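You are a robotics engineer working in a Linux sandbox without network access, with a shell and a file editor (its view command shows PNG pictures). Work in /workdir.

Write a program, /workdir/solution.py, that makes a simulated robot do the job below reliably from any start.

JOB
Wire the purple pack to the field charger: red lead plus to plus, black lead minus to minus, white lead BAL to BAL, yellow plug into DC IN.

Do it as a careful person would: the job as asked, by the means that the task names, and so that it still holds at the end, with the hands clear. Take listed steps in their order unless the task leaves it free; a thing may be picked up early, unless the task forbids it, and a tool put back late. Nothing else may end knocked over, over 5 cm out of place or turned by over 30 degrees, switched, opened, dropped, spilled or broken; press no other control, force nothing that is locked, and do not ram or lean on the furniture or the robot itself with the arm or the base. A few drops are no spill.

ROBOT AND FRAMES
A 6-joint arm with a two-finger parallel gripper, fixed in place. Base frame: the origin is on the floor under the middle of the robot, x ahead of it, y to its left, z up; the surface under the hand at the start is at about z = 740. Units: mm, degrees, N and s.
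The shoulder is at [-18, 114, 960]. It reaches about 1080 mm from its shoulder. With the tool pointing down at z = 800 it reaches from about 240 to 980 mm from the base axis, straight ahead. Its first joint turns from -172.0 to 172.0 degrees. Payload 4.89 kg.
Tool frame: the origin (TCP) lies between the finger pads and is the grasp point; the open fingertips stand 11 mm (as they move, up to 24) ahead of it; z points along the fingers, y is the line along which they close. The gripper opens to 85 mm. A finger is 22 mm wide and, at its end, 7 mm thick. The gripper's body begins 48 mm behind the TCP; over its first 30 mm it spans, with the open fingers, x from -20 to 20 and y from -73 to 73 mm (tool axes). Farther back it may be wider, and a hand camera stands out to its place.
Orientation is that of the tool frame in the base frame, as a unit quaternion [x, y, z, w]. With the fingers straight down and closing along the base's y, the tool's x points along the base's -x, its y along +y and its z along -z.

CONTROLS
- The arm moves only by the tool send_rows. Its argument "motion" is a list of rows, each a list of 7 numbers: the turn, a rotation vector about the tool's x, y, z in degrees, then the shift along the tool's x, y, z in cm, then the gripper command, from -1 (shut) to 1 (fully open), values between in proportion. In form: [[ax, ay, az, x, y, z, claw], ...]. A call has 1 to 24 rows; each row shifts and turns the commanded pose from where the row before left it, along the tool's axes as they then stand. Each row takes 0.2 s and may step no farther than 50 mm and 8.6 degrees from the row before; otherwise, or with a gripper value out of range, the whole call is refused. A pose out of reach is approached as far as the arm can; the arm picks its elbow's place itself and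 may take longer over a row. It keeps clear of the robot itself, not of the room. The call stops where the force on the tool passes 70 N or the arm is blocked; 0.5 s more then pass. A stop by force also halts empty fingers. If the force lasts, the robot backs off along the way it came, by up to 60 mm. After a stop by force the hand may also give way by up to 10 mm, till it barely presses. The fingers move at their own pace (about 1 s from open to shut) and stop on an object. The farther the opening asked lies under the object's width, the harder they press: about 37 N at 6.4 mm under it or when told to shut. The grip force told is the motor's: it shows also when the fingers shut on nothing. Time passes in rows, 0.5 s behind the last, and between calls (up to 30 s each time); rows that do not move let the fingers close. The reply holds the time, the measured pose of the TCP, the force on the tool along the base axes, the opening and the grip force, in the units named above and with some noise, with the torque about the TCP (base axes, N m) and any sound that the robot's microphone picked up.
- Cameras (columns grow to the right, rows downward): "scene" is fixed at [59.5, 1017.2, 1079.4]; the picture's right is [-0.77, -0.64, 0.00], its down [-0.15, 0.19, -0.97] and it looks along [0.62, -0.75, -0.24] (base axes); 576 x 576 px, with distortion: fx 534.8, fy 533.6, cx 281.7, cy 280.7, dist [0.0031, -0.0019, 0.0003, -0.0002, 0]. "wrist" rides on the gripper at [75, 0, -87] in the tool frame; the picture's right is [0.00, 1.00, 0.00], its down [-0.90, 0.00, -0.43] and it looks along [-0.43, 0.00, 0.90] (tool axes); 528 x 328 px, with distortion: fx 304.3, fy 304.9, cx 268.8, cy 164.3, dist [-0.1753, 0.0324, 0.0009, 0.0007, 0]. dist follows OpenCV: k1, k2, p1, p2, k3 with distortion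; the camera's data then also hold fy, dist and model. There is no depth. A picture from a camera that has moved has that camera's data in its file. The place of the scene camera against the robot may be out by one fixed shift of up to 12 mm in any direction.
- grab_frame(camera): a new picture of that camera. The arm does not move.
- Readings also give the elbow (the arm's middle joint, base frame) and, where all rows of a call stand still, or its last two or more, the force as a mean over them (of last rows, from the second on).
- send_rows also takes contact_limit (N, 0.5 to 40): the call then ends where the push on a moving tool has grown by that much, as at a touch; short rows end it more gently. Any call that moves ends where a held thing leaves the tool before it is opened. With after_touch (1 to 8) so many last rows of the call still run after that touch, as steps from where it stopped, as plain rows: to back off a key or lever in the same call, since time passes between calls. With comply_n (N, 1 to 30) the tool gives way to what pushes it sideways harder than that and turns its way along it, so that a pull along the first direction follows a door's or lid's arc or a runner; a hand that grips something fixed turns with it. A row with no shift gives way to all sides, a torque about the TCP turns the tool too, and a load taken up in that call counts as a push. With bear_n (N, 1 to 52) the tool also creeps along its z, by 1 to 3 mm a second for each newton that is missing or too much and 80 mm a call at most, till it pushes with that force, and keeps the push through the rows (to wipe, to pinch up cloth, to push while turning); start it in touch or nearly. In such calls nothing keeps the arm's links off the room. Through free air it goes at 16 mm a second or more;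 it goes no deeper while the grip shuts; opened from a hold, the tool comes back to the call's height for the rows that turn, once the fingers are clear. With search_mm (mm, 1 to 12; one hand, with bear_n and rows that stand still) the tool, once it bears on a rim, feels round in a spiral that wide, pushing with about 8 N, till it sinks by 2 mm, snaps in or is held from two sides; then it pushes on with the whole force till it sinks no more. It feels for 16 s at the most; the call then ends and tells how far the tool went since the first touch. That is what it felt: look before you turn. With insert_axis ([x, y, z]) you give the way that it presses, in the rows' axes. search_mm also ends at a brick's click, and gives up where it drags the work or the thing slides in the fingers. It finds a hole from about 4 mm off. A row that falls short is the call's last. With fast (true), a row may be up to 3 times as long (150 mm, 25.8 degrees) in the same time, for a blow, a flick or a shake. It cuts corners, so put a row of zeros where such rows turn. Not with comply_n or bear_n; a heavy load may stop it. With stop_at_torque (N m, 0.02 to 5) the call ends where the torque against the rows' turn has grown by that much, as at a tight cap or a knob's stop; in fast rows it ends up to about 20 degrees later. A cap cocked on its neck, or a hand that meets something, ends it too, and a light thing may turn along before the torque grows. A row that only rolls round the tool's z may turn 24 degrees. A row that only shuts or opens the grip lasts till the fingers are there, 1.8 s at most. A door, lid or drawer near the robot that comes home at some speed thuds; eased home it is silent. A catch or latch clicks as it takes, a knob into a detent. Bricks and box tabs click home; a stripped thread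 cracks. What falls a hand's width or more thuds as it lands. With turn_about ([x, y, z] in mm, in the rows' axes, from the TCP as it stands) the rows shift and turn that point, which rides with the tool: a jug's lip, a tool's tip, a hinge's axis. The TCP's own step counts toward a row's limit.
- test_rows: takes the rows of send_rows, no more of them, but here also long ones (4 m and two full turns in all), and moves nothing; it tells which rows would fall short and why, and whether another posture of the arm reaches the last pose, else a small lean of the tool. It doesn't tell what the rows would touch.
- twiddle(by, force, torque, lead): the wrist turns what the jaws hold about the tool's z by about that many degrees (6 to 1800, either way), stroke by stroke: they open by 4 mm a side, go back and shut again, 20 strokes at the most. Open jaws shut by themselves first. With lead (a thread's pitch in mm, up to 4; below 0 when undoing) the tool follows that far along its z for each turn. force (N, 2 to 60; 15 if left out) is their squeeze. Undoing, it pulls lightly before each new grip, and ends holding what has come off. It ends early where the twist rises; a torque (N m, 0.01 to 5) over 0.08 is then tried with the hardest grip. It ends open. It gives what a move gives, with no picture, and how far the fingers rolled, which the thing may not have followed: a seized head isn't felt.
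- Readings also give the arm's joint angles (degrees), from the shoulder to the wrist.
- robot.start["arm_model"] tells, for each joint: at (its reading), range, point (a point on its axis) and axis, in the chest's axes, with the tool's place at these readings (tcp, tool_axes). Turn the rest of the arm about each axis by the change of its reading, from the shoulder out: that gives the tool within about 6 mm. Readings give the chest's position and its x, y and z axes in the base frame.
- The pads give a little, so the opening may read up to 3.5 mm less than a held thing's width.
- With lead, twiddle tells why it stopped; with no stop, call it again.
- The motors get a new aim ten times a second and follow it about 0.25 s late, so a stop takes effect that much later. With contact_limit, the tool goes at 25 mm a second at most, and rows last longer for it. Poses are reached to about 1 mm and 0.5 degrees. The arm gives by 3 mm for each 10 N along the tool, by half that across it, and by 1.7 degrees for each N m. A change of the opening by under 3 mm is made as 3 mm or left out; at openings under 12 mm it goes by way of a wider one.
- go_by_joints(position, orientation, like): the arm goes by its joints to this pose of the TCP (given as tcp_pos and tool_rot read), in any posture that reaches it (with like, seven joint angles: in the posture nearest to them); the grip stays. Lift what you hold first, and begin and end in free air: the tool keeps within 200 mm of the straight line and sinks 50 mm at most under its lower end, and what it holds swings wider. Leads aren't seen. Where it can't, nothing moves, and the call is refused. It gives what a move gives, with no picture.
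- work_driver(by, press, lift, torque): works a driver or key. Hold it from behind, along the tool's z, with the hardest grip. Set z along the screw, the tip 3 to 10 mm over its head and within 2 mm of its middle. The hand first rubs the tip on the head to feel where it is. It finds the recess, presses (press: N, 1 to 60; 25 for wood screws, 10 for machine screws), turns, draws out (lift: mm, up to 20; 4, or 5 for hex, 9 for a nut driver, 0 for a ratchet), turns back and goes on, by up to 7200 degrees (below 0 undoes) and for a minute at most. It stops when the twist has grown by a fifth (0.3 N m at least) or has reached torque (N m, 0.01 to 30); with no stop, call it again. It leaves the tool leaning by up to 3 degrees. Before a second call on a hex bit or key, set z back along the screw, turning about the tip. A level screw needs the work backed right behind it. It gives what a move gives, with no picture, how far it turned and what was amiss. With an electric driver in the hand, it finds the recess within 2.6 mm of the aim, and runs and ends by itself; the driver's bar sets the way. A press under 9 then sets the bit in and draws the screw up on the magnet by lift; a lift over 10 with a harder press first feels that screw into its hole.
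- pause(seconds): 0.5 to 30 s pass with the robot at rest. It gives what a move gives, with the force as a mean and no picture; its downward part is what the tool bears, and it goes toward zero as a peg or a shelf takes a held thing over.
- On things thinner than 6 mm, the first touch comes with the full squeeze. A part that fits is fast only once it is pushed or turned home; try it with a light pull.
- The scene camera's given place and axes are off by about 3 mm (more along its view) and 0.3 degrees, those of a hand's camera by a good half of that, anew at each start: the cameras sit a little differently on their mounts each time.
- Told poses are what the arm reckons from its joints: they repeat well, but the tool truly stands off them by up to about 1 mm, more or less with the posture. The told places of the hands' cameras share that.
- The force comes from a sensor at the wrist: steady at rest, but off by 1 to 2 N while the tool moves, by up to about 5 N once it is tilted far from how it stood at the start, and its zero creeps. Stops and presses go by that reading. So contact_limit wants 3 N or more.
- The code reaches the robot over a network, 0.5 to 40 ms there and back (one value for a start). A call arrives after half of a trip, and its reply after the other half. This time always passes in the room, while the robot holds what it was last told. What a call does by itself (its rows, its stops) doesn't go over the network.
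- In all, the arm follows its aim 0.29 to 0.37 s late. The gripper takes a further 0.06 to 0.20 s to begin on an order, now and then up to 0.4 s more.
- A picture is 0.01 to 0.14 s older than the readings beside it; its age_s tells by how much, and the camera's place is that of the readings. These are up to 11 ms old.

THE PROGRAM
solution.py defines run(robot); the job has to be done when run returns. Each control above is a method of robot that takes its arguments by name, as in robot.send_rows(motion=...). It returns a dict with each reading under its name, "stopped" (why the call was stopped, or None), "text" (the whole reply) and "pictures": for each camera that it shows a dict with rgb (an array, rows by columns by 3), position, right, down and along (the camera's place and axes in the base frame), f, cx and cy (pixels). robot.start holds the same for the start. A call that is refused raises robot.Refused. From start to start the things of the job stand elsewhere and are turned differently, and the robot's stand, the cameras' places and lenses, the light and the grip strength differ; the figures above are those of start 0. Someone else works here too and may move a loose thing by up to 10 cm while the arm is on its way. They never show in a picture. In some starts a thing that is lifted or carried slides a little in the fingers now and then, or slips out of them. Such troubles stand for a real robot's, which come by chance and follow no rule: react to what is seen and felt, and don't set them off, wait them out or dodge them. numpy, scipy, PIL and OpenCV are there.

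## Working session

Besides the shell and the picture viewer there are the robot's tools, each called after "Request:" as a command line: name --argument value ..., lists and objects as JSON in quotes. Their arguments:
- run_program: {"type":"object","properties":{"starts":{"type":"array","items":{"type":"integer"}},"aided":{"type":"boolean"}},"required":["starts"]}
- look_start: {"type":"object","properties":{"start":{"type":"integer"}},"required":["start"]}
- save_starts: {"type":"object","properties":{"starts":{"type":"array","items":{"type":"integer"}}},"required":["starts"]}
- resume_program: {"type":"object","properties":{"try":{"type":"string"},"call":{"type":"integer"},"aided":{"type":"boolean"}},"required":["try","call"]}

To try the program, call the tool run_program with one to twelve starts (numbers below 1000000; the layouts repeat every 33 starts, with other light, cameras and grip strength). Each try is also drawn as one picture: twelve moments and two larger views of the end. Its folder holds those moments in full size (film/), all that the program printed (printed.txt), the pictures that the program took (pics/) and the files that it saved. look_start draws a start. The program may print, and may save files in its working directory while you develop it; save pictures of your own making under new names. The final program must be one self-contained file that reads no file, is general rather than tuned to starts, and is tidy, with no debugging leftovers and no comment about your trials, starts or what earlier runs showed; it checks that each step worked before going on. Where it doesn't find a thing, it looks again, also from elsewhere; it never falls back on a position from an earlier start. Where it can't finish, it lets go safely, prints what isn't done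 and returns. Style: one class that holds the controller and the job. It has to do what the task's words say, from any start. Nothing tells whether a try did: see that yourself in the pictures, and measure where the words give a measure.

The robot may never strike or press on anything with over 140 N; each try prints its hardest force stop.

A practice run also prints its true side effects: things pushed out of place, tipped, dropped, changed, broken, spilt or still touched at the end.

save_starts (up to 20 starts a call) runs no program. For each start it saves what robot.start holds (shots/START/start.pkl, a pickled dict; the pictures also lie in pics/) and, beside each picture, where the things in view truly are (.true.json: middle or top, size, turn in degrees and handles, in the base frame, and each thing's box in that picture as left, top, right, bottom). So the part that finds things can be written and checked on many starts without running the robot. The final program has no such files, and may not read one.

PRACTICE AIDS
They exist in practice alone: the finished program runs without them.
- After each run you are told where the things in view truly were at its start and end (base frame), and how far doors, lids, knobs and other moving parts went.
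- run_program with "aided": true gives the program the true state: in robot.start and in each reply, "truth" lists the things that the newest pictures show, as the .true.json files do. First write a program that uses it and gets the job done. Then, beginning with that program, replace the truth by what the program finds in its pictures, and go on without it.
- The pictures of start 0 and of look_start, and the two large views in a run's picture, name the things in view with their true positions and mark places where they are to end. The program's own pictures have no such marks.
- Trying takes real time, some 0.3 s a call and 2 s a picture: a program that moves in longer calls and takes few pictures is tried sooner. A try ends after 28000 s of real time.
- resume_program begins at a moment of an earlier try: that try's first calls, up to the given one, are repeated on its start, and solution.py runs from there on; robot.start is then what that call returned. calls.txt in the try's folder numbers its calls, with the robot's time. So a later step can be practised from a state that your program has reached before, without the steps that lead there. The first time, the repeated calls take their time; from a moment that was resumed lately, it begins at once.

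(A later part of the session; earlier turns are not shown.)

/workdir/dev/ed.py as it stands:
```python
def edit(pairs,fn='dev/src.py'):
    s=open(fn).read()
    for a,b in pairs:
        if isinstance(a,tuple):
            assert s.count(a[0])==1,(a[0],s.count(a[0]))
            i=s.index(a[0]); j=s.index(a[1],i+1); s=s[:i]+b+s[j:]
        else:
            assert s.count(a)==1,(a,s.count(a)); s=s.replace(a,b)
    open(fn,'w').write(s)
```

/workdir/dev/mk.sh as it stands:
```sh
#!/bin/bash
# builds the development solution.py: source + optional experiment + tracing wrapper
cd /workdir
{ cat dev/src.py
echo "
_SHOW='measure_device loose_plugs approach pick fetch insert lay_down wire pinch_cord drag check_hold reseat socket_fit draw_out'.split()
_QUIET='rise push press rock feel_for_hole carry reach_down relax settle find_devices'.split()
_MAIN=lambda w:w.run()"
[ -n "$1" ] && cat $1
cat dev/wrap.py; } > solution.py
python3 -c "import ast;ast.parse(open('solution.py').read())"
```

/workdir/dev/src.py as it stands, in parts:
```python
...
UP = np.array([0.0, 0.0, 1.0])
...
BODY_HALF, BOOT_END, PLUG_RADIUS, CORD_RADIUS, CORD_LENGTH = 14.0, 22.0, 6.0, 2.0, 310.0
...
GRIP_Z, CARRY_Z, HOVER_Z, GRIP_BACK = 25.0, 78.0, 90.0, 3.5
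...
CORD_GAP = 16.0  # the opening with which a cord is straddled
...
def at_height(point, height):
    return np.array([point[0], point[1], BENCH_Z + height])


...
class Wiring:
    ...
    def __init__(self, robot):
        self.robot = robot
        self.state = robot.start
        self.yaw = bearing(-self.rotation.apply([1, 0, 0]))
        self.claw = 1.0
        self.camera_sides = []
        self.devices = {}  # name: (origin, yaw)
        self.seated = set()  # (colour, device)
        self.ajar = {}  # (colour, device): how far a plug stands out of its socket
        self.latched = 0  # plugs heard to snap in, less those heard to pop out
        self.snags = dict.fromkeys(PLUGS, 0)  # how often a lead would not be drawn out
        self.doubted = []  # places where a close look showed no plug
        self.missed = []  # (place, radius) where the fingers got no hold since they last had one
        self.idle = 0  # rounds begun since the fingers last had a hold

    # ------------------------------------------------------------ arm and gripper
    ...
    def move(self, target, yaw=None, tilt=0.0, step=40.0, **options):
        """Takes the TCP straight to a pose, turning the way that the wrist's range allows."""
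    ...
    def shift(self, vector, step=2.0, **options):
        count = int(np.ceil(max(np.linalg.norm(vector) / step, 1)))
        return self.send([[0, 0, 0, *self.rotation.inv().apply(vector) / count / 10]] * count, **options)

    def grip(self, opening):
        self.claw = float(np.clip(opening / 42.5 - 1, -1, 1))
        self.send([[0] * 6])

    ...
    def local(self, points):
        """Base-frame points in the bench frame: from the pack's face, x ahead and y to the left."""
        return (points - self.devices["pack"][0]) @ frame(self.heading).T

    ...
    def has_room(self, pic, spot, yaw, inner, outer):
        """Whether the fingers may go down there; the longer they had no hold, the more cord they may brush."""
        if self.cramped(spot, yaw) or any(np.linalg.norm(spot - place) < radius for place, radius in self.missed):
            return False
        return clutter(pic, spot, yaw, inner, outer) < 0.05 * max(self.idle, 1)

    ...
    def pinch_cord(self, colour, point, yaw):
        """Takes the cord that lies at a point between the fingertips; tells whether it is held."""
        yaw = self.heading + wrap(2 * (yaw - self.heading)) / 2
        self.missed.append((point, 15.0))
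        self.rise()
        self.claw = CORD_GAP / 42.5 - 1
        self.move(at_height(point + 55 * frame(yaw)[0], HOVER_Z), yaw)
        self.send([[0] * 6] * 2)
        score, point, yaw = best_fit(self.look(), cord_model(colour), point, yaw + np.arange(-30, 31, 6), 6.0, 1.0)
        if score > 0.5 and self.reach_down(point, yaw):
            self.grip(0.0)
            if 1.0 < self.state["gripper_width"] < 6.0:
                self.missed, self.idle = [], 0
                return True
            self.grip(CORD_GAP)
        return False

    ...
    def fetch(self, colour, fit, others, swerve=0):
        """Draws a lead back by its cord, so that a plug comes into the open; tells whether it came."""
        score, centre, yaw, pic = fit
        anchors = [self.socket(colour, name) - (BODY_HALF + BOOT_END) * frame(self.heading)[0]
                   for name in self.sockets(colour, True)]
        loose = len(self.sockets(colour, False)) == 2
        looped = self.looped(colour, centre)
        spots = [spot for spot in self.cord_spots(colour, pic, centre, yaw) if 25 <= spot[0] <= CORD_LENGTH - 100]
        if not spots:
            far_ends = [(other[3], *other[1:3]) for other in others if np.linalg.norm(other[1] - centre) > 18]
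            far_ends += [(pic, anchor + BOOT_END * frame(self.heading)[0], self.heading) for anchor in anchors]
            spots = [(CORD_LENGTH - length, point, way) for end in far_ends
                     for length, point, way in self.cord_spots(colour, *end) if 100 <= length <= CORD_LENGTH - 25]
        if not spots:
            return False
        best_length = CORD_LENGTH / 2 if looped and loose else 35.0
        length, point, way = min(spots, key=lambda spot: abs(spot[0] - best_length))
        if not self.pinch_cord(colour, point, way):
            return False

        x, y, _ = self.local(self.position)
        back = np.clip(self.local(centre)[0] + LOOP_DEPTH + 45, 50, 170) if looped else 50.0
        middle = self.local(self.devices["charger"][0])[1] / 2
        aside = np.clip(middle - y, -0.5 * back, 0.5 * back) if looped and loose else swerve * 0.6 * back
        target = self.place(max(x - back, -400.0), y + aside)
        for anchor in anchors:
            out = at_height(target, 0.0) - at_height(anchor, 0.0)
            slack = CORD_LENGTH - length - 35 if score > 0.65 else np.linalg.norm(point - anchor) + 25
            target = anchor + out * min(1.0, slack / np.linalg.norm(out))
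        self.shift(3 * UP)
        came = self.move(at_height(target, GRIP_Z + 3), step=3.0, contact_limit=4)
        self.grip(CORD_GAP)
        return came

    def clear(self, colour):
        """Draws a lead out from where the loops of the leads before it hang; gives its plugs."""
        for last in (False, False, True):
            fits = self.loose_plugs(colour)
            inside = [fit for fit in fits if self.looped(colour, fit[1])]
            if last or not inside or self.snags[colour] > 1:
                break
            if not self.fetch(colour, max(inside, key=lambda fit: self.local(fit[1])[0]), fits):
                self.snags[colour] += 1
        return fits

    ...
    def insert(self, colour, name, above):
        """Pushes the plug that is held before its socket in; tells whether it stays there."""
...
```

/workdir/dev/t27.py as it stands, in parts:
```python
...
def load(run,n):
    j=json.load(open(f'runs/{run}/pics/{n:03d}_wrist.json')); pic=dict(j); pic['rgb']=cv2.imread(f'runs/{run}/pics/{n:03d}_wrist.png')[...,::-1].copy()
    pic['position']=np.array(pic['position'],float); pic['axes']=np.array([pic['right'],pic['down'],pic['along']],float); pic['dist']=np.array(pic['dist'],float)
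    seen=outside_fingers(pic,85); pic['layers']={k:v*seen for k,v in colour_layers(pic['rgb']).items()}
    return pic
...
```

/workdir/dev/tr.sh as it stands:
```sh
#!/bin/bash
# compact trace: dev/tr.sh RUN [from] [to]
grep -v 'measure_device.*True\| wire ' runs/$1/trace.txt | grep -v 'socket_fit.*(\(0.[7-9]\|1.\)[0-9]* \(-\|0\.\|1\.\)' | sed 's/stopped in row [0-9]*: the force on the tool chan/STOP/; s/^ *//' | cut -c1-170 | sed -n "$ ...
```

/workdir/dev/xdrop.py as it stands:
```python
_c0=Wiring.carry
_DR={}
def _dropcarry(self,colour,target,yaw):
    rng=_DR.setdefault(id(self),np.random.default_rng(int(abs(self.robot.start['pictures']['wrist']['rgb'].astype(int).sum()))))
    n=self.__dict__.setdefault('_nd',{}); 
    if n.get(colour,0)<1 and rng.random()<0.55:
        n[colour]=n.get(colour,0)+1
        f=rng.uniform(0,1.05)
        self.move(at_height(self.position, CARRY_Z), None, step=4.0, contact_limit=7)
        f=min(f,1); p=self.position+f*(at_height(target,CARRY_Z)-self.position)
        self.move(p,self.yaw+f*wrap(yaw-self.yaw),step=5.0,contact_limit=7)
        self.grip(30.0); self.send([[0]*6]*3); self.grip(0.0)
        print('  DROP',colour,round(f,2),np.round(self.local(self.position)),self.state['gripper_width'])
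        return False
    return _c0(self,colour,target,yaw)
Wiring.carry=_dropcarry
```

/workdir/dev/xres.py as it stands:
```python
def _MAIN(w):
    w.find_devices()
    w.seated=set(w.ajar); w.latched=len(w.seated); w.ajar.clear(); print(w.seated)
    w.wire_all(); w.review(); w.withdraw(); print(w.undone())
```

View /workdir/dev/m.png

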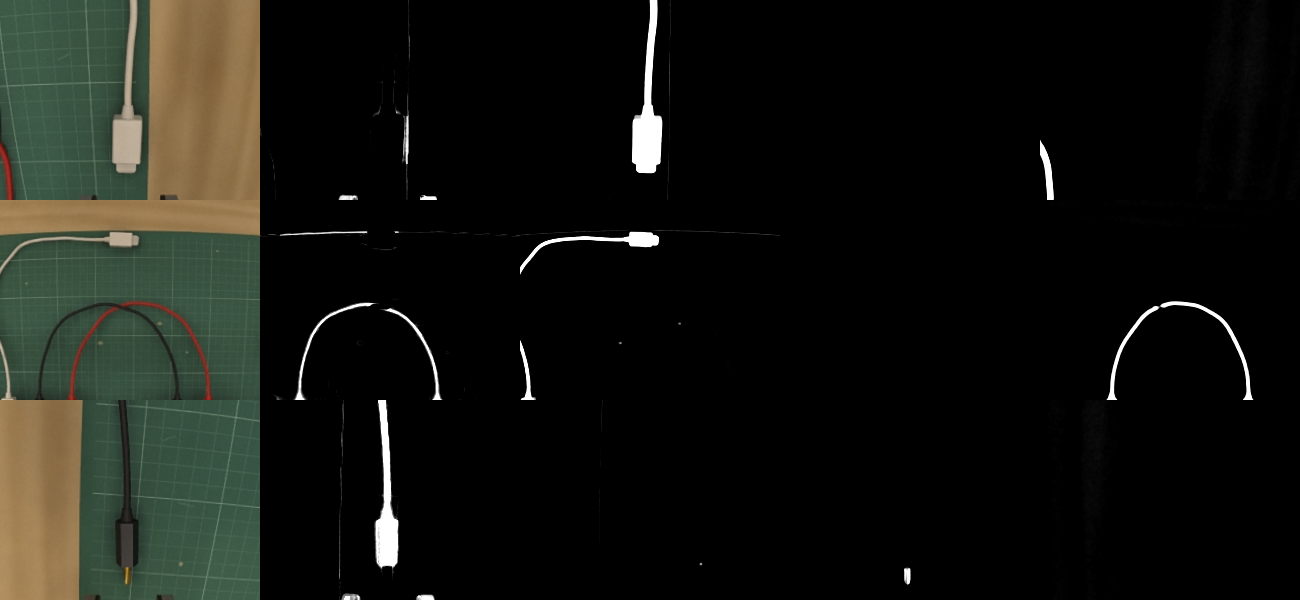

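```bash
cd /workdir; python3 - <<'E'
import sys; sys.path.insert(0,'dev')
from ed import *
edit([
('''        self.idle = 0  # rounds begun since the fingers last had a hold
''','''        self.idle = 0  # rounds begun since a plug was last gripped
'''),
('''        """Whether the fingers may go down there; the longer they had no hold, the more cord they may brush."""
''','''        """Whether the fingers may go down there; the longer no plug came free, the more cord they may brush."""
'''),
('< 0.05 * max(self.idle, 1)','< 0.05 * max(self.idle - 1, 1)'),
('''            if 1.0 < self.state["gripper_width"] < 6.0:
                self.missed, self.idle = [], 0
''','''            if 1.0 < self.state["gripper_width"] < 6.0:
                self.missed = []
'''),
])
E
awk 'length>120' dev/src.py; dev/mk.sh dev/xdrop.py
```

```text
(no output)
```

Request:
run_program --starts '[98,131,84,87,90,93,95,97]' --aided true

```text
start 98: the program ran to its end; ended at 616 s after 370 calls; force stops 0; side effects: none; picture: runs/027_start98/film.png
truly, at the start (base frame, mm): white lead middle [571.0, 93.0, 742.0]; white plug middle [678.0, 76.0, 746.0], turned -128.0 degrees; white plug middle [615.0, -6.0, 746.0], turned -128.0 degrees; red lead middle [633.0, -112.0, 742.0]; red plug middle [729.0, -55.0, 746.0], turned -87.0 degrees; red plug middle [735.0, -159.0, 746.0], turned -87.0 degrees; black lead middle [584.0, -121.0, 744.0]; black plug middle [693.0, -124.0, 746.0], turned -119.0 degrees; black plug middle [653.0, -209.0, 746.0], turned -115.0 degrees; yellow supply lead middle [668.0, 183.0, 743.0]; yellow plug middle [711.0, 130.0, 746.0], turned -84.0 degrees; purple hard-case pack middle [822.0, -175.0, 767.0], turned -90.0 degrees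; yellow battery keeper middle [503.0, -505.0, 744.0], turned -96.0 degrees; orange receiver middle [608.0, -500.0, 748.0], turned -170.0 degrees; green receiver battery middle [708.0, -500.0, 755.0], turned -6.0 degrees
truly, at the end (base frame, mm): white lead middle [696.0, -129.0, 759.0]; white plug middle [784.0, -40.0, 773.0], turned -90.0 degrees; white plug middle [784.0, -216.0, 772.0], turned -90.0 degrees; red lead middle [695.0, -46.0, 756.0]; red plug middle [788.0, 40.0, 772.0], turned -90.0 degrees; red plug middle [787.0, -132.0, 772.0], turned -90.0 degrees; black lead middle [694.0, -83.0, 757.0]; black plug middle [787.0, 0.0, 772.0], turned -90.0 degrees; black plug middle [786.0, -174.0, 772.0], turned -90.0 degrees; yellow supply lead middle [700.0, 145.0, 750.0]; yellow plug middle [785.0, 80.0, 772.0], turned -90.0 degrees; purple hard-case pack middle [821.0, -174.0, 767.0], turned -90.0 degrees; green receiver battery middle [708.0, -500.0, 755.0], turned -6.0 degrees
seated 7/7 pics 62 fetch [a-z]=7 lay_down [a-z]=3 DROP=3 INHAND=5 fetch .* False=2

start 131: the program ran to its end; ended at 551 s after 335 calls; force stops 0; side effects: none; picture: runs/027_start131/film.png
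truly, at the start (base frame, mm): white lead middle [571.0, 93.0, 742.0]; white plug middle [678.0, 76.0, 746.0], turned -128.0 degrees; white plug middle [615.0, -6.0, 746.0], turned -128.0 degrees; red lead middle [633.0, -112.0, 742.0]; red plug middle [729.0, -55.0, 746.0], turned -87.0 degrees; red plug middle [735.0, -159.0, 746.0], turned -87.0 degrees; black lead middle [584.0, -121.0, 744.0]; black plug middle [693.0, -124.0, 746.0], turned -119.0 degrees; black plug middle [653.0, -209.0, 746.0], turned -115.0 degrees; yellow supply lead middle [668.0, 183.0, 743.0]; yellow plug middle [711.0, 130.0, 746.0], turned -84.0 degrees; grey scrap tray middle [703.0, 345.0, 751.0], turned -90.0 degrees; white spinner cone middle [598.0, 460.0, 764.0], turned -90.0 degrees
truly, at the end (base frame, mm): white lead middle [696.0, -130.0, 759.0]; white plug middle [785.0, -40.0, 772.0], turned -90.0 degrees; white plug middle [785.0, -217.0, 772.0], turned -90.0 degrees; red lead middle [696.0, -46.0, 756.0]; red plug middle [788.0, 40.0, 772.0], turned -90.0 degrees; red plug middle [789.0, -132.0, 772.0], turned -90.0 degrees; black lead middle [696.0, -88.0, 757.0]; black plug middle [788.0, 0.0, 772.0], turned -89.0 degrees; black plug middle [789.0, -174.0, 772.0], turned -91.0 degrees; yellow supply lead middle [700.0, 144.0, 750.0]; yellow plug middle [785.0, 80.0, 772.0], turned -90.0 degrees; purple hard-case pack middle [822.0, -174.0, 767.0], turned -90.0 degrees; green receiver battery middle [708.0, -500.0, 755.0], turned -6.0 degrees
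seated 7/7 pics 55 fetch [a-z]=4 lay_down [a-z]=3 DROP=3 INHAND=3 fetch .* False=1

start 84: the program ran to its end; ended at 667 s after 386 calls; force stops 0; side effects: none; picture: runs/027_start84/film.png
truly, at the start (base frame, mm): white lead middle [586.0, 60.0, 742.0]; white plug middle [675.0, 122.0, 746.0], turned -83.0 degrees; white plug middle [687.0, 19.0, 746.0], turned -83.0 degrees; red lead middle [646.0, -112.0, 744.0]; red plug middle [741.0, -52.0, 746.0], turned -85.0 degrees; red plug middle [750.0, -156.0, 746.0], turned -85.0 degrees; black lead middle [617.0, -153.0, 742.0]; black plug middle [722.0, -108.0, 746.0], turned -91.0 degrees; black plug middle [711.0, -211.0, 746.0], turned -94.0 degrees; yellow supply lead middle [654.0, 304.0, 743.0]; yellow plug middle [669.0, 257.0, 746.0], turned -86.0 degrees; purple hard-case pack middle [822.0, -75.0, 767.0], turned -90.0 degrees
truly, at the end (base frame, mm): white lead middle [696.0, -29.0, 757.0]; white plug middle [784.0, 60.0, 770.0], turned -90.0 degrees; white plug middle [785.0, -117.0, 772.0], turned -90.0 degrees; red lead middle [696.0, 54.0, 756.0]; red plug middle [788.0, 140.0, 772.0], turned -89.0 degrees; red plug middle [789.0, -33.0, 772.0], turned -90.0 degrees; black lead middle [696.0, 13.0, 757.0]; black plug middle [788.0, 100.0, 772.0], turned -90.0 degrees; black plug middle [789.0, -75.0, 772.0], turned -90.0 degrees; yellow supply lead middle [700.0, 242.0, 750.0]; yellow plug middle [785.0, 180.0, 772.0], turned -90.0 degrees; purple hard-case pack middle [822.0, -75.0, 767.0], turned -90.0 degrees; green receiver battery middle [708.0, -400.0, 755.0], turned -6.0 degrees; orange receiver middle [608.0, -400.0, 748.0], turned -170.0 degrees
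seated 7/7 pics 66 fetch [a-z]=4 lay_down [a-z]=5 DROP=4 INHAND=7

start 87: the program ran to its end; ended at 550 s after 331 calls; force stops 0; side effects: none; picture: runs/027_start87/film.png
truly, at the start (base frame, mm): white lead middle [477.0, 393.0, 743.0]; white plug middle [544.0, 482.0, 746.0], turned -67.0 degrees; white plug middle [590.0, 361.0, 750.0], turned -80.0 degrees; red lead middle [572.0, 407.0, 742.0]; red plug middle [667.0, 466.0, 746.0], turned -85.0 degrees; red plug middle [676.0, 363.0, 746.0], turned -85.0 degrees; black lead middle [558.0, 191.0, 742.0]; black plug middle [622.0, 283.0, 746.0], turned -62.0 degrees; black plug middle [670.0, 191.0, 746.0], turned -62.0 degrees; yellow supply lead middle [606.0, 706.0, 743.0]; yellow plug middle [627.0, 660.0, 746.0], turned -96.0 degrees; orange receiver middle [558.0, 0.0, 748.0], turned -170.0 degrees; green receiver battery middle [658.0, 0.0, 755.0], turned -6.0 degrees; black servo middle [538.0, -90.0, 762.0], turned -82.0 degrees; black servo middle [608.0, -90.0, 762.0], turned 84.0 degrees; yellow battery keeper middle [453.0, -5.0, 744.0], turned -96.0 degrees
truly, at the end (base frame, mm): white lead middle [646.0, 372.0, 759.0]; white plug middle [734.0, 460.0, 772.0], turned -90.0 degrees; white plug middle [735.0, 284.0, 772.0], turned -90.0 degrees; red lead middle [645.0, 453.0, 756.0]; red plug middle [738.0, 540.0, 772.0], turned -89.0 degrees; red plug middle [739.0, 368.0, 772.0], turned -90.0 degrees; black lead middle [646.0, 414.0, 758.0]; black plug middle [738.0, 500.0, 772.0], turned -90.0 degrees; black plug middle [739.0, 326.0, 772.0], turned -90.0 degrees; yellow supply lead middle [650.0, 635.0, 750.0]; yellow plug middle [735.0, 580.0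, 772.0], turned -90.0 degrees; purple hard-case pack middle [772.0, 325.0, 767.0], turned -90.0 degrees; green receiver battery middle [658.0, 0.0, 755.0], turned -6.0 degrees; orange receiver middle [558.0, 0.0, 748.0], turned -170.0 degrees
seated 7/7 pics 55 fetch [a-z]=4 lay_down [a-z]=3 feel_for=1 DROP=3 INHAND=9 fetch .* False=1

start 90: the program ran to its end; ended at 426 s after 261 calls; force stops 0; side effects: none; picture: runs/027_start90/film.png
truly, at the start (base frame, mm): white lead middle [619.0, 463.0, 742.0]; white plug middle [724.0, 490.0, 746.0], turned -104.0 degrees; white plug middle [699.0, 389.0, 746.0], turned -104.0 degrees; red lead middle [592.0, 277.0, 743.0]; red plug middle [703.0, 263.0, 746.0], turned -125.0 degrees; red plug middle [643.0, 176.0, 746.0], turned -125.0 degrees; black lead middle [646.0, 142.0, 742.0]; black plug middle [742.0, 198.0, 746.0], turned -87.0 degrees; black plug middle [747.0, 94.0, 746.0], turned -87.0 degrees; yellow supply lead middle [662.0, 601.0, 743.0]; yellow plug middle [693.0, 565.0, 746.0], turned -83.0 degrees; yellow battery keeper middle [503.0, -105.0, 744.0], turned -96.0 degrees; purple hard-case pack middle [822.0, 225.0, 767.0], turned -90.0 degrees
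truly, at the end (base frame, mm): white lead middle [697.0, 271.0, 757.0]; white plug middle [785.0, 360.0, 772.0], turned -90.0 degrees; white plug middle [785.0, 182.0, 771.0], turned -90.0 degrees; red lead middle [696.0, 354.0, 756.0]; red plug middle [788.0, 440.0, 772.0], turned -90.0 degrees; red plug middle [789.0, 266.0, 772.0], turned -90.0 degrees; black lead middle [697.0, 312.0, 757.0]; black plug middle [788.0, 400.0, 772.0], turned -90.0 degrees; black plug middle [789.0, 224.0, 772.0], turned -90.0 degrees; yellow supply lead middle [700.0, 539.0, 750.0]; yellow plug middle [785.0, 480.0, 772.0], turned -90.0 degrees; purple hard-case pack middle [822.0, 224.0, 767.0], turned -90.0 degrees; green receiver battery middle [708.0, -100.0, 755.0], turned -6.0 degrees; orange receiver middle [608.0, -100.0, 748.0], turned -170.0 degrees
seated 7/7 pics 42 fetch [a-z]=1 lay_down [a-z]=2 DROP=1 INHAND=2

start 93: the program ran to its end; ended at 1070 s after 683 calls; force stops 0; side effects: none; picture: runs/027_start93/film.png
truly, at the start (base frame, mm): white lead middle [537.0, 550.0, 742.0]; white plug middle [646.0, 555.0, 746.0], turned -116.0 degrees; white plug middle [601.0, 462.0, 746.0], turned -116.0 degrees; red lead middle [596.0, 357.0, 744.0]; red plug middle [701.0, 397.0, 746.0], turned -96.0 degrees; red plug middle [689.0, 295.0, 746.0], turned -96.0 degrees; black lead middle [514.0, 295.0, 742.0]; black plug middle [621.0, 342.0, 746.0], turned -94.0 degrees; black plug middle [602.0, 224.0, 746.0], turned -101.0 degrees; yellow supply lead middle [616.0, 657.0, 743.0]; yellow plug middle [656.0, 630.0, 746.0], turned -90.0 degrees; purple hard-case pack middle [772.0, 275.0, 767.0], turned -90.0 degrees; orange receiver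 middle [558.0, -50.0, 748.0], turned -170.0 degrees; green receiver battery middle [658.0, -50.0, 755.0], turned -6.0 degrees; yellow battery keeper middle [453.0, -55.0, 744.0], turned -96.0 degrees
truly, at the end (base frame, mm): white lead middle [646.0, 320.0, 757.0]; white plug middle [735.0, 410.0, 772.0], turned -90.0 degrees; white plug middle [735.0, 233.0, 771.0], turned -90.0 degrees; red lead middle [647.0, 410.0, 756.0]; red plug middle [738.0, 490.0, 772.0], turned -90.0 degrees; red plug middle [739.0, 317.0, 772.0], turned -90.0 degrees; black lead middle [646.0, 359.0, 756.0]; black plug middle [737.0, 450.0, 772.0], turned -89.0 degrees; black plug middle [738.0, 275.0, 772.0], turned -91.0 degrees; yellow supply lead middle [650.0, 581.0, 750.0]; yellow plug middle [735.0, 530.0, 772.0], turned -90.0 degrees; purple hard-case pack middle [772.0, 275.0, 767.0], turned -90.0 degrees; green receiver battery middle [658.0, -50.0, 755.0], turned -6.0 degrees; orange receiver middle [558.0, -50.0, 748.0], turned -170.0 degrees
seated 7/7 pics 112 fetch [a-z]=19 lay_down [a-z]=6 reseat [a-z]=1 rock=1 feel_for=1 DROP=4 INHAND=6 pick .* None=3 fetch .* False=14

start 95: the program ran to its end; ended at 450 s after 277 calls; force stops 0; side effects: none; picture: runs/027_start95/film.png
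truly, at the start (base frame, mm): white lead middle [542.0, 542.0, 742.0]; white plug middle [627.0, 610.0, 746.0], turned -80.0 degrees; white plug middle [645.0, 507.0, 746.0], turned -80.0 degrees; red lead middle [486.0, 362.0, 742.0]; red plug middle [548.0, 456.0, 746.0], turned -61.0 degrees; red plug middle [599.0, 365.0, 746.0], turned -61.0 degrees; black lead middle [521.0, 249.0, 742.0]; black plug middle [608.0, 320.0, 746.0], turned -78.0 degrees; black plug middle [629.0, 218.0, 746.0], turned -78.0 degrees; yellow supply lead middle [573.0, 695.0, 743.0]; yellow plug middle [625.0, 656.0, 746.0], turned -89.0 degrees; purple hard-case pack middle [722.0, 325.0, 767.0], turned -90.0 degrees; green receiver battery middle [608.0, 0.0, 755.0], turned -6.0 degrees; orange receiver middle [508.0, 0.0, 748.0], turned -170.0 degrees; yellow battery keeper middle [403.0, -5.0, 744.0], turned -96.0 degrees; black servo middle [558.0, -90.0, 762.0], turned 84.0 degrees
truly, at the end (base frame, mm): white lead middle [596.0, 372.0, 759.0]; white plug middle [685.0, 460.0, 772.0], turned -90.0 degrees; white plug middle [685.0, 283.0, 772.0], turned -90.0 degrees; red lead middle [596.0, 454.0, 756.0]; red plug middle [688.0, 540.0, 772.0], turned -90.0 degrees; red plug middle [689.0, 367.0, 772.0], turned -90.0 degrees; black lead middle [597.0, 412.0, 757.0]; black plug middle [688.0, 500.0, 772.0], turned -90.0 degrees; black plug middle [689.0, 325.0, 772.0], turned -90.0 degrees; yellow supply lead middle [599.0, 639.0, 750.0]; yellow plug middle [685.0, 580.0, 772.0], turned -90.0 degrees; purple hard-case pack middle [722.0, 325.0, 767.0], turned -90.0 degrees; green receiver battery middle [608.0, 0.0, 755.0], turned -6.0 degrees; orange receiver middle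 [508.0, 0.0, 748.0], turned -170.0 degrees
seated 7/7 pics 46 fetch [a-z]=2 lay_down [a-z]=2 DROP=2 INHAND=2

start 97: the program ran to its end; ended at 513 s after 299 calls; force stops 0; side effects: none; picture: runs/027_start97/film.png
truly, at the start (base frame, mm): white lead middle [534.0, 438.0, 742.0]; white plug middle [633.0, 483.0, 746.0], turned -94.0 degrees; white plug middle [625.0, 379.0, 746.0], turned -94.0 degrees; red lead middle [522.0, 306.0, 744.0]; red plug middle [638.0, 344.0, 746.0], turned -94.0 degrees; red plug middle [599.0, 224.0, 746.0], turned -108.0 degrees; black lead middle [565.0, 206.0, 742.0]; black plug middle [644.0, 286.0, 746.0], turned -75.0 degrees; black plug middle [676.0, 181.0, 746.0], turned -73.0 degrees; yellow supply lead middle [615.0, 712.0, 743.0]; yellow plug middle [652.0, 685.0, 746.0], turned -91.0 degrees; black servo middle [538.0, -90.0, 762.0], turned -82.0 degrees; red switch unit middle [448.0, -100.0, 752.0], turned -78.0 degrees; yellow battery keeper middle [453.0, -5.0, 744.0], turned -96.0 degrees; black servo middle [608.0, -90.0, 762.0], turned 84.0 degrees; orange receiver middle [558.0, 0.0, 748.0], turned -170.0 degrees
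truly, at the end (base frame, mm): white lead middle [647.0, 371.0, 759.0]; white plug middle [734.0, 460.0, 772.0], turned -90.0 degrees; white plug middle [735.0, 283.0, 772.0], turned -90.0 degrees; red lead middle [646.0, 452.0, 756.0]; red plug middle [738.0, 540.0, 772.0], turned -90.0 degrees; red plug middle [739.0, 367.0, 772.0], turned -90.0 degrees; black lead middle [646.0, 414.0, 757.0]; black plug middle [738.0, 500.0, 772.0], turned -90.0 degrees; black plug middle [739.0, 325.0, 772.0], turned -90.0 degrees; yellow supply lead middle [650.0, 631.0, 750.0]; yellow plug middle [735.0, 580.0, 772.0], turned -90.0 degrees; purple hard-case pack middle [772.0, 325.0, 767.0], turned -90.0 degrees; green receiver battery middle [658.0, 0.0, 755.0], turned -6.0 degrees; orange receiver middle [558.0, 0.0, 748.0], turned -170.0 degrees
seated 7/7 pics 48 fetch [a-z]=1 lay_down [a-z]=2 rock=2 feel_for=1 DROP=2 INHAND=9
```

```bash
cd /workdir; dev/tr.sh 027_start93 1 200 | grep -v 'push\|press\|socket_fit' | cut -c1-135 | sed -n 1,125p
```

```text
#10-13 p3 t21 loose_plugs red -> ((1.21 <-65,19,6> -5.9) (1.15 <-53,122,6> -5.9)) 
#13-16 p4 t25 approach red -> (1.23 <-52,122,6> -6.6) err 1.6 -0.1 -1 z746 tilt90 clutter 0.00
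#16-20 p4 t33 pick red -> 19.8 w 13.6 back 3.5
#24-32 p5 t56 insert red charger -> True 
#37-40 p7 t65 loose_plugs red -> ((1.19 <-63,21,6> -25.9)) 
#40-43 p8 t70 approach red -> (1.24 <-63,21,6> -24.8) err 0.9 0.1 0 z746 tilt90 clutter 0.00
#43-47 p8 t77 pick red -> 19.0 w 13.6 back 3.5
DROP red 0.03 [-66.  24.  78.] 0.0
INHAND False red [ -5.9   7.3 -51.9] 82 w 0.0
#53-54 p9 t87 lay_down red -> None 
#58-61 p11 t96 loose_plugs red -> ((1.13 <-64,31,6> -35.1)) 
#61-64 p12 t100 approach red -> (1.20 <-64,30,6> -35.9) err 1.7 -0.7 0 z747 tilt82 clutter 0.00
#64-68 p12 t108 pick red -> 19.3 w 13.6 back 3.5
INHAND True red [-0.4  0.2  0.6] 83 w 13.6
#76-77 p13 t124 draw_out  -> True 
#81 feel_for_hole [-25.3, 42.2, 51.9] F [-1, 0, 0] w 13.6 stopped in row 3: it sank and bears again, or
#83 rock [-20.6, 42.2, 50.0] F [-17, -2, 1] w 13.6 
#87 draw_out [-22.0, 42.0, 50.1] F [-1, 0, 0] w 13.6 STOPg
#86-87 p13 t149 draw_out  -> False 
#72-87 p13 t149 insert red pack -> True 
#92-106 p16 t175 reseat red pack -> None 
#106-109 p17 t179 loose_plugs white -> ((1.03 <-104,281,6> -23.6) (0.98 <-150,187,6> -22.6)) 
#109-116 p18 t192 pinch_cord white -> True 
#109-119 p18 t199 fetch white -> True w 15.7
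#119-123 p19 t205 loose_plugs white -> ((1.07 <-198,189,6> -3.4) (1.02 <-161,298,6> -8.2)) 
#123-132 p22 t214 loose_plugs black -> ((1.12 <-150,-52,6> -11.1) (0.75 <-129,77,6> 0.75)) 
#132-139 p23 t225 pinch_cord black -> True 
#132-143 p23 t234 fetch black -> True w 15.9
#143-147 p24 t238 loose_plugs black -> ((1.15 <-152,-51,6> -16.6) (1.03 <-205,99,6> 9.2)) 
#147-150 p25 t242 approach black -> (1.11 <-205,100,6> 9.6) err 1.8 0.3 1 z746 tilt90 clutter 0.00
#150-154 p25 t250 pick black -> 18.7 w 13.6 back 3.5
#159-167 p26 t277 insert black charger -> True 
#172-175 p28 t286 loose_plugs black -> ((1.14 <-146,-44,6> -70.0)) 
#175-178 p29 t291 approach black -> (1.19 <-148,-43,6> -69.6) err 0.2 -1.0 0 z746 tilt90 clutter 0.00
#178-182 p29 t299 pick black -> 18.3 w 13.6 back 3.5
DROP black 0.96 [-47.  -0.  78.] 0.0
INHAND False black [ 10.5   0.9 -47.5] 98 w 0.0
#188-189 p30 t313 lay_down black -> None 
#193-196 p32 t321 loose_plugs black -> ((0.75 <-31,-1,6> -28.5)) 
#196-199 p33 t325 approach black -> (1.00 <-31,-1,6> -27.0) err 3.2 -0.1 -1 z752 tilt98 clutter 0.00
#199-206 p34 t336 pinch_cord black -> True 
#199-209 p34 t342 fetch black -> True w 15.9
#209-213 p35 t346 loose_plugs black -> ((1.07 <-81,32,6> -26.2)) 
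#213-220 p36 t358 pinch_cord black -> True 
#213-224 p36 t368 fetch black -> True w 15.7
#224-228 p37 t372 loose_plugs black -> ((1.08 <-182,38,6> -54.9)) 
#228-231 p38 t376 approach black -> (1.16 <-183,38,6> -53.4) err 0.7 -0.7 1 z746 tilt90 clutter 0.00
#231-235 p38 t384 pick black -> 19.2 w 13.6 back 3.5
#240-248 p39 t410 insert black pack -> True 
#253-256 p41 t418 loose_plugs white -> ((1.07 <-200,190,6> -3.8) (1.03 <-163,299,6> -8.1)) 
#256-259 p42 t422 approach white -> (1.07 <-199,189,6> -4.1) err 1.4 -0.3 1 z746 tilt90 clutter 0.00
#259-263 p42 t430 pick white -> 19.0 w 16.8 back 3.5
DROP white 0.74 [-78.  17.  79.] 0.0
INHAND False white [  8.1   3.1 -53.3] 86 w 0.0
#270-271 p43 t449 lay_down white -> None 
#275-278 p45 t456 loose_plugs white -> ((1.09 <-63,19,6> -9.6) (1.07 <-159,252,6> 69.2)) 
#278-285 p46 t469 pinch_cord white -> True 
#288 fetch [-314.2, 92.2, 27.1] F [4, -1, 0] w 3.2 STOP
#278-289 p46 t480 fetch white -> False w 15.9
#289-293 p47 t484 loose_plugs white -> ((1.04 <-194,203,6> 22.2) (1.00 <-134,74,6> 1.38)) 
#293-300 p48 t496 pinch_cord white -> True 
#302 fetch [-296.2, 75.7, 28.5] F [2, -1, 0] w 2.3 STOPg
#293-303 p48 t501 fetch white -> False w 15.7
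#303-307 p49 t506 loose_plugs white -> ((1.05 <-194,203,6> 22.6) (0.98 <-136,74,6> 0.75)) 
#307-310 p50 t510 approach white -> (0.91 <-131,76,6> 4.5) err 6.3 0.1 0 z752 tilt97 clutter 0.34
#310-317 p51 t520 pinch_cord white -> True 
#319 fetch [-294.9, 74.3, 29.5] F [4, 0, 1] w 2.3 STOPg
#310-320 p51 t525 fetch white -> False w 15.7
#320-324 p52 t530 loose_plugs white -> ((1.06 <-194,203,6> 24.9) (1.00 <-136,73,6> 3.0)) 
#324-327 p53 t534 approach white -> (0.86 <-131,75,6> 1.50) err 6.1 -0.5 -0 z752 tilt96 clutter 0.34
#327-331 p53 t542 pick white -> 19.2 w 16.8 back -12.0
#331-335 p53 t547 lay_down white -> None 
#335-339 p54 t551 loose_plugs white -> ((1.02 <-194,203,6> 22.2) (0.96 <-127,91,6> 8.5)) 
#339-342 p55 t556 approach white -> (0.81 <-123,93,6> 13.0) err 6.2 0.9 4 z752 tilt97 clutter 0.27
#342-349 p56 t566 pinch_cord white -> True 
#351 fetch [-300.1, 77.2, 29.0] F [4, 0, 0] w 2.9 STOP
#342-352 p56 t572 fetch white -> False w 15.7
#352-356 p57 t576 loose_plugs white -> ((1.05 <-194,203,6> 22.2) (1.02 <-137,84,6> -3.0)) 
#356-359 p58 t581 approach white -> (0.91 <-133,85,6> 3.4) err 5.8 0.4 2 z751 tilt96 clutter 0.38
#359-366 p59 t591 pinch_cord white -> True 
#368 fetch [-295.6, 79.4, 28.3] F [3, 0, 0] w 2.3 STOPg
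#359-369 p59 t596 fetch white -> False w 15.7
#369-373 p60 t600 loose_plugs white -> ((1.06 <-193,203,6> 21.9) (0.99 <-139,82,6> -3.4)) 
#373-376 p61 t605 approach white -> (0.92 <-136,83,6> 0.00) err 5.1 -0.5 0 z751 tilt96 clutter 0.43
#376-383 p62 t615 pinch_cord white -> True 
#385 fetch [-296.4, 81.5, 28.8] F [3, 0, 0] w 2.9 STOPg
#376-386 p62 t620 fetch white -> False w 15.7
#386-390 p63 t624 loose_plugs white -> ((1.03 <-192,203,6> 14.4) (0.97 <-139,81,6> -1.12)) 
#390-393 p64 t628 approach white -> (0.91 <-135,83,6> -2.62) err 5.2 -0.5 -3 z751 tilt96 clutter 0.42
#393-397 p64 t636 pick white -> 20.3 w 17.1 back -12.0
#397-401 p64 t642 lay_down white -> None 
#401-405 p65 t646 loose_plugs white -> ((1.02 <-189,209,6> 25.2) (1.01 <-122,110,6> 16.2)) 
#405-408 p66 t650 approach white -> (0.89 <-119,111,6> 14.8) err 5.2 0.3 -2 z751 tilt92 clutter 0.35
#408-415 p67 t661 pinch_cord white -> True 
#417 fetch [-316.5, 87.8, 28.2] F [3, 0, 0] w 2.9 STOP
#408-418 p67 t667 fetch white -> False w 15.9
#418-422 p68 t671 loose_plugs white -> ((1.06 <-209,199,6> 16.2) (0.98 <-138,83,6> 0.00)) 
#422-425 p69 t676 approach white -> (0.88 <-134,84,6> -0.38) err 4.5 -0.4 -1 z750 tilt95 clutter 0.43
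#425-432 p70 t686 pinch_cord white -> True 
#434 fetch [-294.6, 77.8, 28.7] F [3, -1, 0] w 2.9 STOPg
#425-435 p70 t691 fetch white -> False w 15.9
#435-439 p71 t695 loose_plugs white -> ((1.06 <-207,201,6> 16.6) (1.05 <-137,82,6> 3.0)) 
#439-442 p72 t699 approach white -> (1.10 <-137,83,6> 0.38) err 1.5 0.4 -1 z747 tilt88 clutter 0.36
#442-449 p73 t709 pinch_cord white -> True 
#451 fetch [-288.3, 74.7, 29.1] F [3, -1, 0] w 3.2 STOPg
#442-452 p73 t714 fetch white -> False w 15.9
#452-456 p74 t718 loose_plugs white -> ((1.07 <-137,80,6> 4.5) (1.06 <-206,203,6> 18.1)) 
#456-459 p75 t722 approach white -> (1.10 <-137,81,6> 2.62) err 2.1 -0.3 -0 z747 tilt88 clutter 0.38
#459-466 p76 t733 pinch_cord white -> True 
#468 fetch [-294.6, 75.4, 28.5] F [4, 0, 0] w 3.2 STOPg
#459-469 p76 t738 fetch white -> False w 15.9
#469-473 p77 t742 loose_plugs white -> ((1.09 <-137,79,6> 4.9) (1.06 <-205,203,6> 22.2)) 
#473-476 p78 t746 approach white -> (1.09 <-137,80,6> 3.8) err 1.4 0.4 -0 z747 tilt89 clutter 0.35
#476-483 p79 t757 pinch_cord white -> True 
#485 fetch [-292.5, 73.5, 28.7] F [3, 0, 1] w 2.9 STOPg
#476-486 p79 t762 fetch white -> False w 15.9
#486-490 p80 t766 loose_plugs white -> ((1.06 <-203,204,6> 20.0) (1.04 <-137,79,6> 6.4)) 
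#490-493 p81 t770 approach white -> (1.09 <-137,80,6> 4.5) err 1.7 0.3 0 z746 tilt88 clutter 0.36
#493-500 p82 t780 pinch_cord white -> True 
#502 fetch [-282.3, 73.0, 28.8] F [3, -1, 0] w 3.2 STOPg
#493-503 p82 t785 fetch white -> False w 15.9
#503-507 p83 t790 loose_plugs white -> ((1.08 <-137,80,6> 4.5) (1.05 <-203,205,6> 20.8)) 
#507-510 p84 t794 approach white -> (1.09 <-137,81,6> 2.25) err 2.0 -0.2 -1 z747 tilt88 clutter 0.39
#513 reach_down [-129.0, 81.3, 27.4] F [1, -1, 1] w 27.3 STOPg
#510-513 p84 t800 pick white -> None w 27.3 back -7.0
```

```bash
cd /workdir; dev/tr.sh 027_start93 1 300 | grep -v 'push\|press\|socket_fit' | cut -c1-135 | sed -n 126,175p; python3 - <<'E'
import pickle,cv2,numpy as np
L=pickle.load(open('runs/027_start93/log.pkl','rb'))
ims=[]
for k in (45,47,49,50,54,55,83,84,86,87,90,91):
    im=np.ascontiguousarray(L[k][1]['pictures']['wrist']['rgb'][:230,100:420,::-1]); cv2.putText(im,str(k),(3,220),0,.5,(0,255,255),1); ims.append(im)
cv2.imwrite('dev/m.png',np.vstack([np.hstack(ims[i:i+4]) for i in range(0,12,4)]))
E
```

```text
#513-521 p85 t811 pinch_cord white -> True 
#523 fetch [-288.1, 75.1, 28.3] F [3, -1, 1] w 2.9 STOPg
#513-524 p85 t816 fetch white -> False w 15.7
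#531-534 p88 t829 loose_plugs white -> ((1.07 <-136,80,6> 3.0) (1.05 <-202,206,6> 21.9)) 
#534-537 p89 t833 approach white -> (1.10 <-136,81,6> 2.62) err 1.8 0.1 -0 z747 tilt89 clutter 0.37
#540 reach_down [-134.8, 81.0, 27.3] F [1, -1, 2] w 27.5 STOP
#537-540 p89 t839 pick white -> None w 27.5 back -2.0
#540-548 p90 t850 pinch_cord white -> True 
#550 fetch [-290.9, 74.8, 29.0] F [3, 0, 1] w 2.3 STOPg
#540-551 p90 t855 fetch white -> False w 16.5
#551-555 p91 t860 loose_plugs white -> ((1.03 <-200,206,6> 21.1) (1.01 <-147,78,6> 0.00)) 
#555-558 p92 t864 approach white -> (0.94 <-144,79,6> 4.1) err 4.8 -0.4 0 z751 tilt93 clutter 0.21
#561 reach_down [-147.1, 78.5, 27.8] F [0, -1, 2] w 26.7 STOP
#558-561 p92 t870 pick white -> None w 26.7 back 3.5
#561-569 p93 t881 pinch_cord white -> True 
#561-573 p93 t890 fetch white -> True w 15.9
#573-577 p94 t894 loose_plugs white -> ((1.06 <-215,89,6> -3.2) (1.06 <-220,194,6> 7.0)) 
#577-580 p95 t898 approach white -> (1.05 <-214,89,6> -4.9) err 2.3 0.0 0 z746 tilt90 clutter 0.00
#580-584 p95 t906 pick white -> 18.9 w 17.1 back 3.5
INHAND True white [-1.9  0.4 -0.4] 94 w 16.8
#589-596 p96 t932 insert white pack -> True 
#601-604 p98 t941 loose_plugs white -> ((1.08 <-194,174,6> 88.5)) 
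#604-607 p99 t946 approach white -> (1.02 <-195,176,6> 91.1) err 1.6 -0.6 0 z746 tilt90 clutter 0.00
#607-611 p99 t954 pick white -> 19.2 w 16.8 back 3.5
#616-624 p100 t980 insert white charger -> True 
#629-632 p102 t989 loose_plugs yellow -> ((0.87 <-98,356,6> -1.50)) 
#632-635 p103 t993 approach yellow -> (0.94 <-95,356,6> -0.38) err 2.7 -0.4 -0 z746 tilt90 clutter 0.00
#635-639 p103 t1001 pick yellow -> 19.2 w 13.6 back 3.5
DROP yellow 0.48 [-70. 308.  78.] 0.0
INHAND False yellow [ -6.1   8.3 -53.4] 90 w 0.0
#645-646 p104 t1013 lay_down yellow -> None 
#650-653 p106 t1021 loose_plugs yellow -> ((0.92 <-72,315,6> 11.5)) 
#653-656 p107 t1025 approach yellow -> (0.96 <-71,315,6> 10.8) err 2.1 -0.8 -0 z746 tilt90 clutter 0.00
#656-660 p107 t1033 pick yellow -> 19.4 w 13.6 back 3.5
#664-671 p108 t1053 insert yellow charger -> True 
All seven plugs are home.
```

View /workdir/dev/m.png

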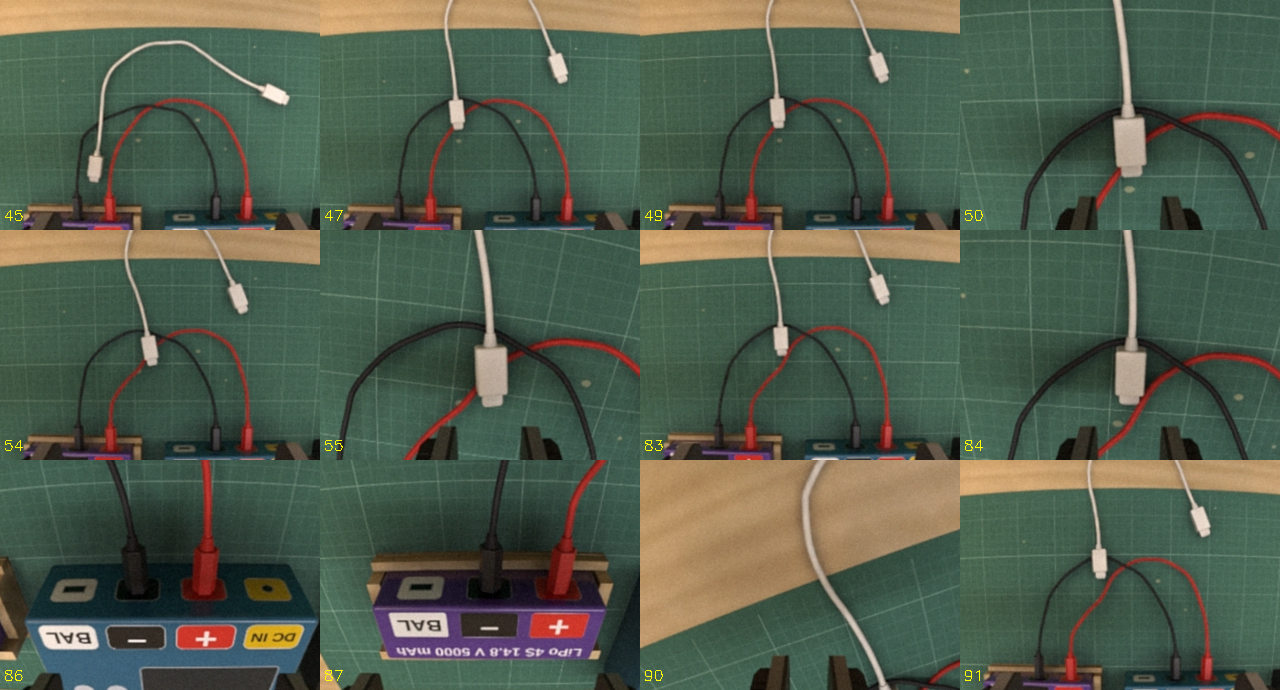

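```bash
cd /workdir; python3 - <<'E'
import sys; sys.path.insert(0,'dev')
from ed import *
edit([
('''        """Draws a lead back by its cord, so that a plug comes into the open; tells whether it came."""
''','''        """Draws a lead back by its cord, so that a plug comes into the open.

        A flat pull slides the plug under other cords; where that snags, a raised one lifts it over them.
        """
'''),
('''        if not spots:
            return False
        best_length = CORD_LENGTH / 2 if looped and loose else 35.0
        length, point, way = min(spots, key=lambda spot: abs(spot[0] - best_length))
        if not self.pinch_cord(colour, point, way):
            return False
''','''        if not spots:
            return
        raised = self.snags[colour] % 2 == 1
        best_length = CORD_LENGTH / 2 if looped and loose and not raised else 35.0
        length, point, way = min(spots, key=lambda spot: abs(spot[0] - best_length))
        if not self.pinch_cord(colour, point, way):
            return
'''),
('''        self.shift(3 * UP)
        came = self.move(at_height(target, GRIP_Z + 3), step=3.0, contact_limit=4)
        self.grip(CORD_GAP)
        return came
''','''        height = GRIP_Z + (30.0 if raised else 3.0)
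        self.move(at_height(self.position, height), step=3.0, contact_limit=7)
        if not self.move(at_height(target, height), step=3.0, contact_limit=4):
            self.snags[colour] += 1
        if raised:
            self.move(at_height(self.position, GRIP_Z + 3), step=3.0, contact_limit=4)
        self.grip(CORD_GAP)
'''),
('''            if not self.fetch(colour, max(inside, key=lambda fit: self.local(fit[1])[0]), fits):
                self.snags[colour] += 1
''','''            self.fetch(colour, max(inside, key=lambda fit: self.local(fit[1])[0]), fits)
'''),
('# how often a lead would not be drawn out','# how often a lead caught on something as it was drawn'),
])
E
grep -n "def clear" -A12 dev/src.py; awk 'length>120' dev/src.py; dev/mk.sh dev/xres.py
```

```text
740:    def clear(self, colour):
741-        """Draws a lead out from where the loops of the leads before it hang; gives its plugs."""
742-        for last in (False, False, True):
743-            fits = self.loose_plugs(colour)
744-            inside = [fit for fit in fits if self.looped(colour, fit[1])]
745-            if last or not inside or self.snags[colour] > 1:
746-                break
747-            self.fetch(colour, max(inside, key=lambda fit: self.local(fit[1])[0]), fits)
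748-        return fits
749-
750-    # ------------------------------------------------------------ plugging in
751-
752-    def push(self, ahead, distance):
```

Request:
resume_program --try "027_start93" --call 275 --aided true

```text
start 93: the program ran to its end; ended at 653 s after 113 calls; force stops 0; side effects: none; picture: runs/028_start93/film.png
truly, at the start (base frame, mm): white lead middle [537.0, 550.0, 742.0]; white plug middle [646.0, 555.0, 746.0], turned -116.0 degrees; white plug middle [601.0, 462.0, 746.0], turned -116.0 degrees; red lead middle [596.0, 357.0, 744.0]; red plug middle [701.0, 397.0, 746.0], turned -96.0 degrees; red plug middle [689.0, 295.0, 746.0], turned -96.0 degrees; black lead middle [514.0, 295.0, 742.0]; black plug middle [621.0, 342.0, 746.0], turned -94.0 degrees; black plug middle [602.0, 224.0, 746.0], turned -101.0 degrees; yellow supply lead middle [616.0, 657.0, 743.0]; yellow plug middle [656.0, 630.0, 746.0], turned -90.0 degrees; purple hard-case pack middle [772.0, 275.0, 767.0], turned -90.0 degrees; orange receiver middle [558.0, -50.0, 748.0], turned -170.0 degrees; green receiver battery middle [658.0, -50.0, 755.0], turned -6.0 degrees; yellow battery keeper middle [453.0, -55.0, 744.0], turned -96.0 degrees
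truly, at the end (base frame, mm): white lead middle [646.0, 320.0, 759.0]; white plug middle [734.0, 410.0, 772.0], turned -90.0 degrees; white plug middle [735.0, 232.0, 772.0], turned -90.0 degrees; red lead middle [646.0, 403.0, 756.0]; red plug middle [738.0, 490.0, 772.0], turned -90.0 degrees; red plug middle [739.0, 316.0, 772.0], turned -90.0 degrees; black lead middle [648.0, 359.0, 757.0]; black plug middle [738.0, 450.0, 772.0], turned -90.0 degrees; black plug middle [739.0, 274.0, 772.0], turned -90.0 degrees; yellow supply lead middle [650.0, 581.0, 750.0]; yellow plug middle [735.0, 530.0, 772.0], turned -90.0 degrees; purple hard-case pack middle [772.0, 274.0, 767.0], turned -90.0 degrees; green receiver battery middle [658.0, -50.0, 755.0], turned -6.0 degrees; orange receiver middle [558.0, -50.0, 748.0], turned -170.0 degrees
seated 7/7 pics 19 fetch [a-z]=1
```

```bash
cd /workdir; dev/tr.sh 028_start93 1 14 | grep -v 'push\|press\|socket_fit' | cut -c1-135; grep -n 'fetch white' runs/027_start93/trace.txt | head -3
```

```text
{('red', 'charger'), ('black', 'pack'), ('black', 'charger'), ('red', 'pack')}
#10-13 p3 t475 loose_plugs white -> ((1.08 <-159,253,6> 65.9) (1.08 <-64,19,6> -7.8)) 
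#13-20 p4 t488 pinch_cord white -> True 
#13-25 p4 t502 fetch white -> None w 15.9
#25-29 p5 t507 loose_plugs white -> ((1.06 <-235,188,6> 12.2) (1.06 <-209,73,6> 0.75)) 
#29-32 p6 t510 approach white -> (1.05 <-209,74,6> 3.4) err 2.0 -0.6 -1 z746 tilt90 clutter 0.00
#32-36 p6 t518 pick white -> 19.4 w 16.8 back 3.5
#41-47 p7 t543 insert white pack -> True 
#52-55 p9 t553 loose_plugs white -> ((1.07 <-207,168,6> 92.6)) 
#55-58 p10 t559 approach white -> (0.98 <-208,170,6> 94.1) err 1.6 -0.2 0 z746 tilt90 clutter 0.00
39:#109-119 p18 t199 fetch white -> True w 15.7
91:  #278-289 p46 t480 fetch white -> False w 15.9
95:  #293-303 p48 t501 fetch white -> False w 15.7
```

Request:
resume_program --try "027_start93" --call 486 --aided true

```text
start 93: the program ran to its end; ended at 979 s after 127 calls; force stops 0; side effects: none; picture: runs/029_start93/film.png
truly, at the start (base frame, mm): white lead middle [537.0, 550.0, 742.0]; white plug middle [646.0, 555.0, 746.0], turned -116.0 degrees; white plug middle [601.0, 462.0, 746.0], turned -116.0 degrees; red lead middle [596.0, 357.0, 744.0]; red plug middle [701.0, 397.0, 746.0], turned -96.0 degrees; red plug middle [689.0, 295.0, 746.0], turned -96.0 degrees; black lead middle [514.0, 295.0, 742.0]; black plug middle [621.0, 342.0, 746.0], turned -94.0 degrees; black plug middle [602.0, 224.0, 746.0], turned -101.0 degrees; yellow supply lead middle [616.0, 657.0, 743.0]; yellow plug middle [656.0, 630.0, 746.0], turned -90.0 degrees; purple hard-case pack middle [772.0, 275.0, 767.0], turned -90.0 degrees; orange receiver middle [558.0, -50.0, 748.0], turned -170.0 degrees; green receiver battery middle [658.0, -50.0, 755.0], turned -6.0 degrees; yellow battery keeper middle [453.0, -55.0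, 744.0], turned -96.0 degrees
truly, at the end (base frame, mm): white lead middle [646.0, 320.0, 758.0]; white plug middle [735.0, 410.0, 772.0], turned -90.0 degrees; white plug middle [735.0, 233.0, 772.0], turned -90.0 degrees; red lead middle [647.0, 410.0, 756.0]; red plug middle [738.0, 490.0, 772.0], turned -90.0 degrees; red plug middle [739.0, 317.0, 772.0], turned -90.0 degrees; black lead middle [646.0, 359.0, 756.0]; black plug middle [737.0, 450.0, 772.0], turned -89.0 degrees; black plug middle [738.0, 275.0, 772.0], turned -91.0 degrees; yellow supply lead middle [650.0, 581.0, 750.0]; yellow plug middle [735.0, 530.0, 772.0], turned -90.0 degrees; purple hard-case pack middle [772.0, 275.0, 767.0], turned -90.0 degrees; green receiver battery middle [658.0, -50.0, 755.0], turned -6.0 degrees; orange receiver middle [558.0, -50.0, 748.0], turned -170.0 degrees
seated 7/7 pics 21 fetch [a-z]=2
```

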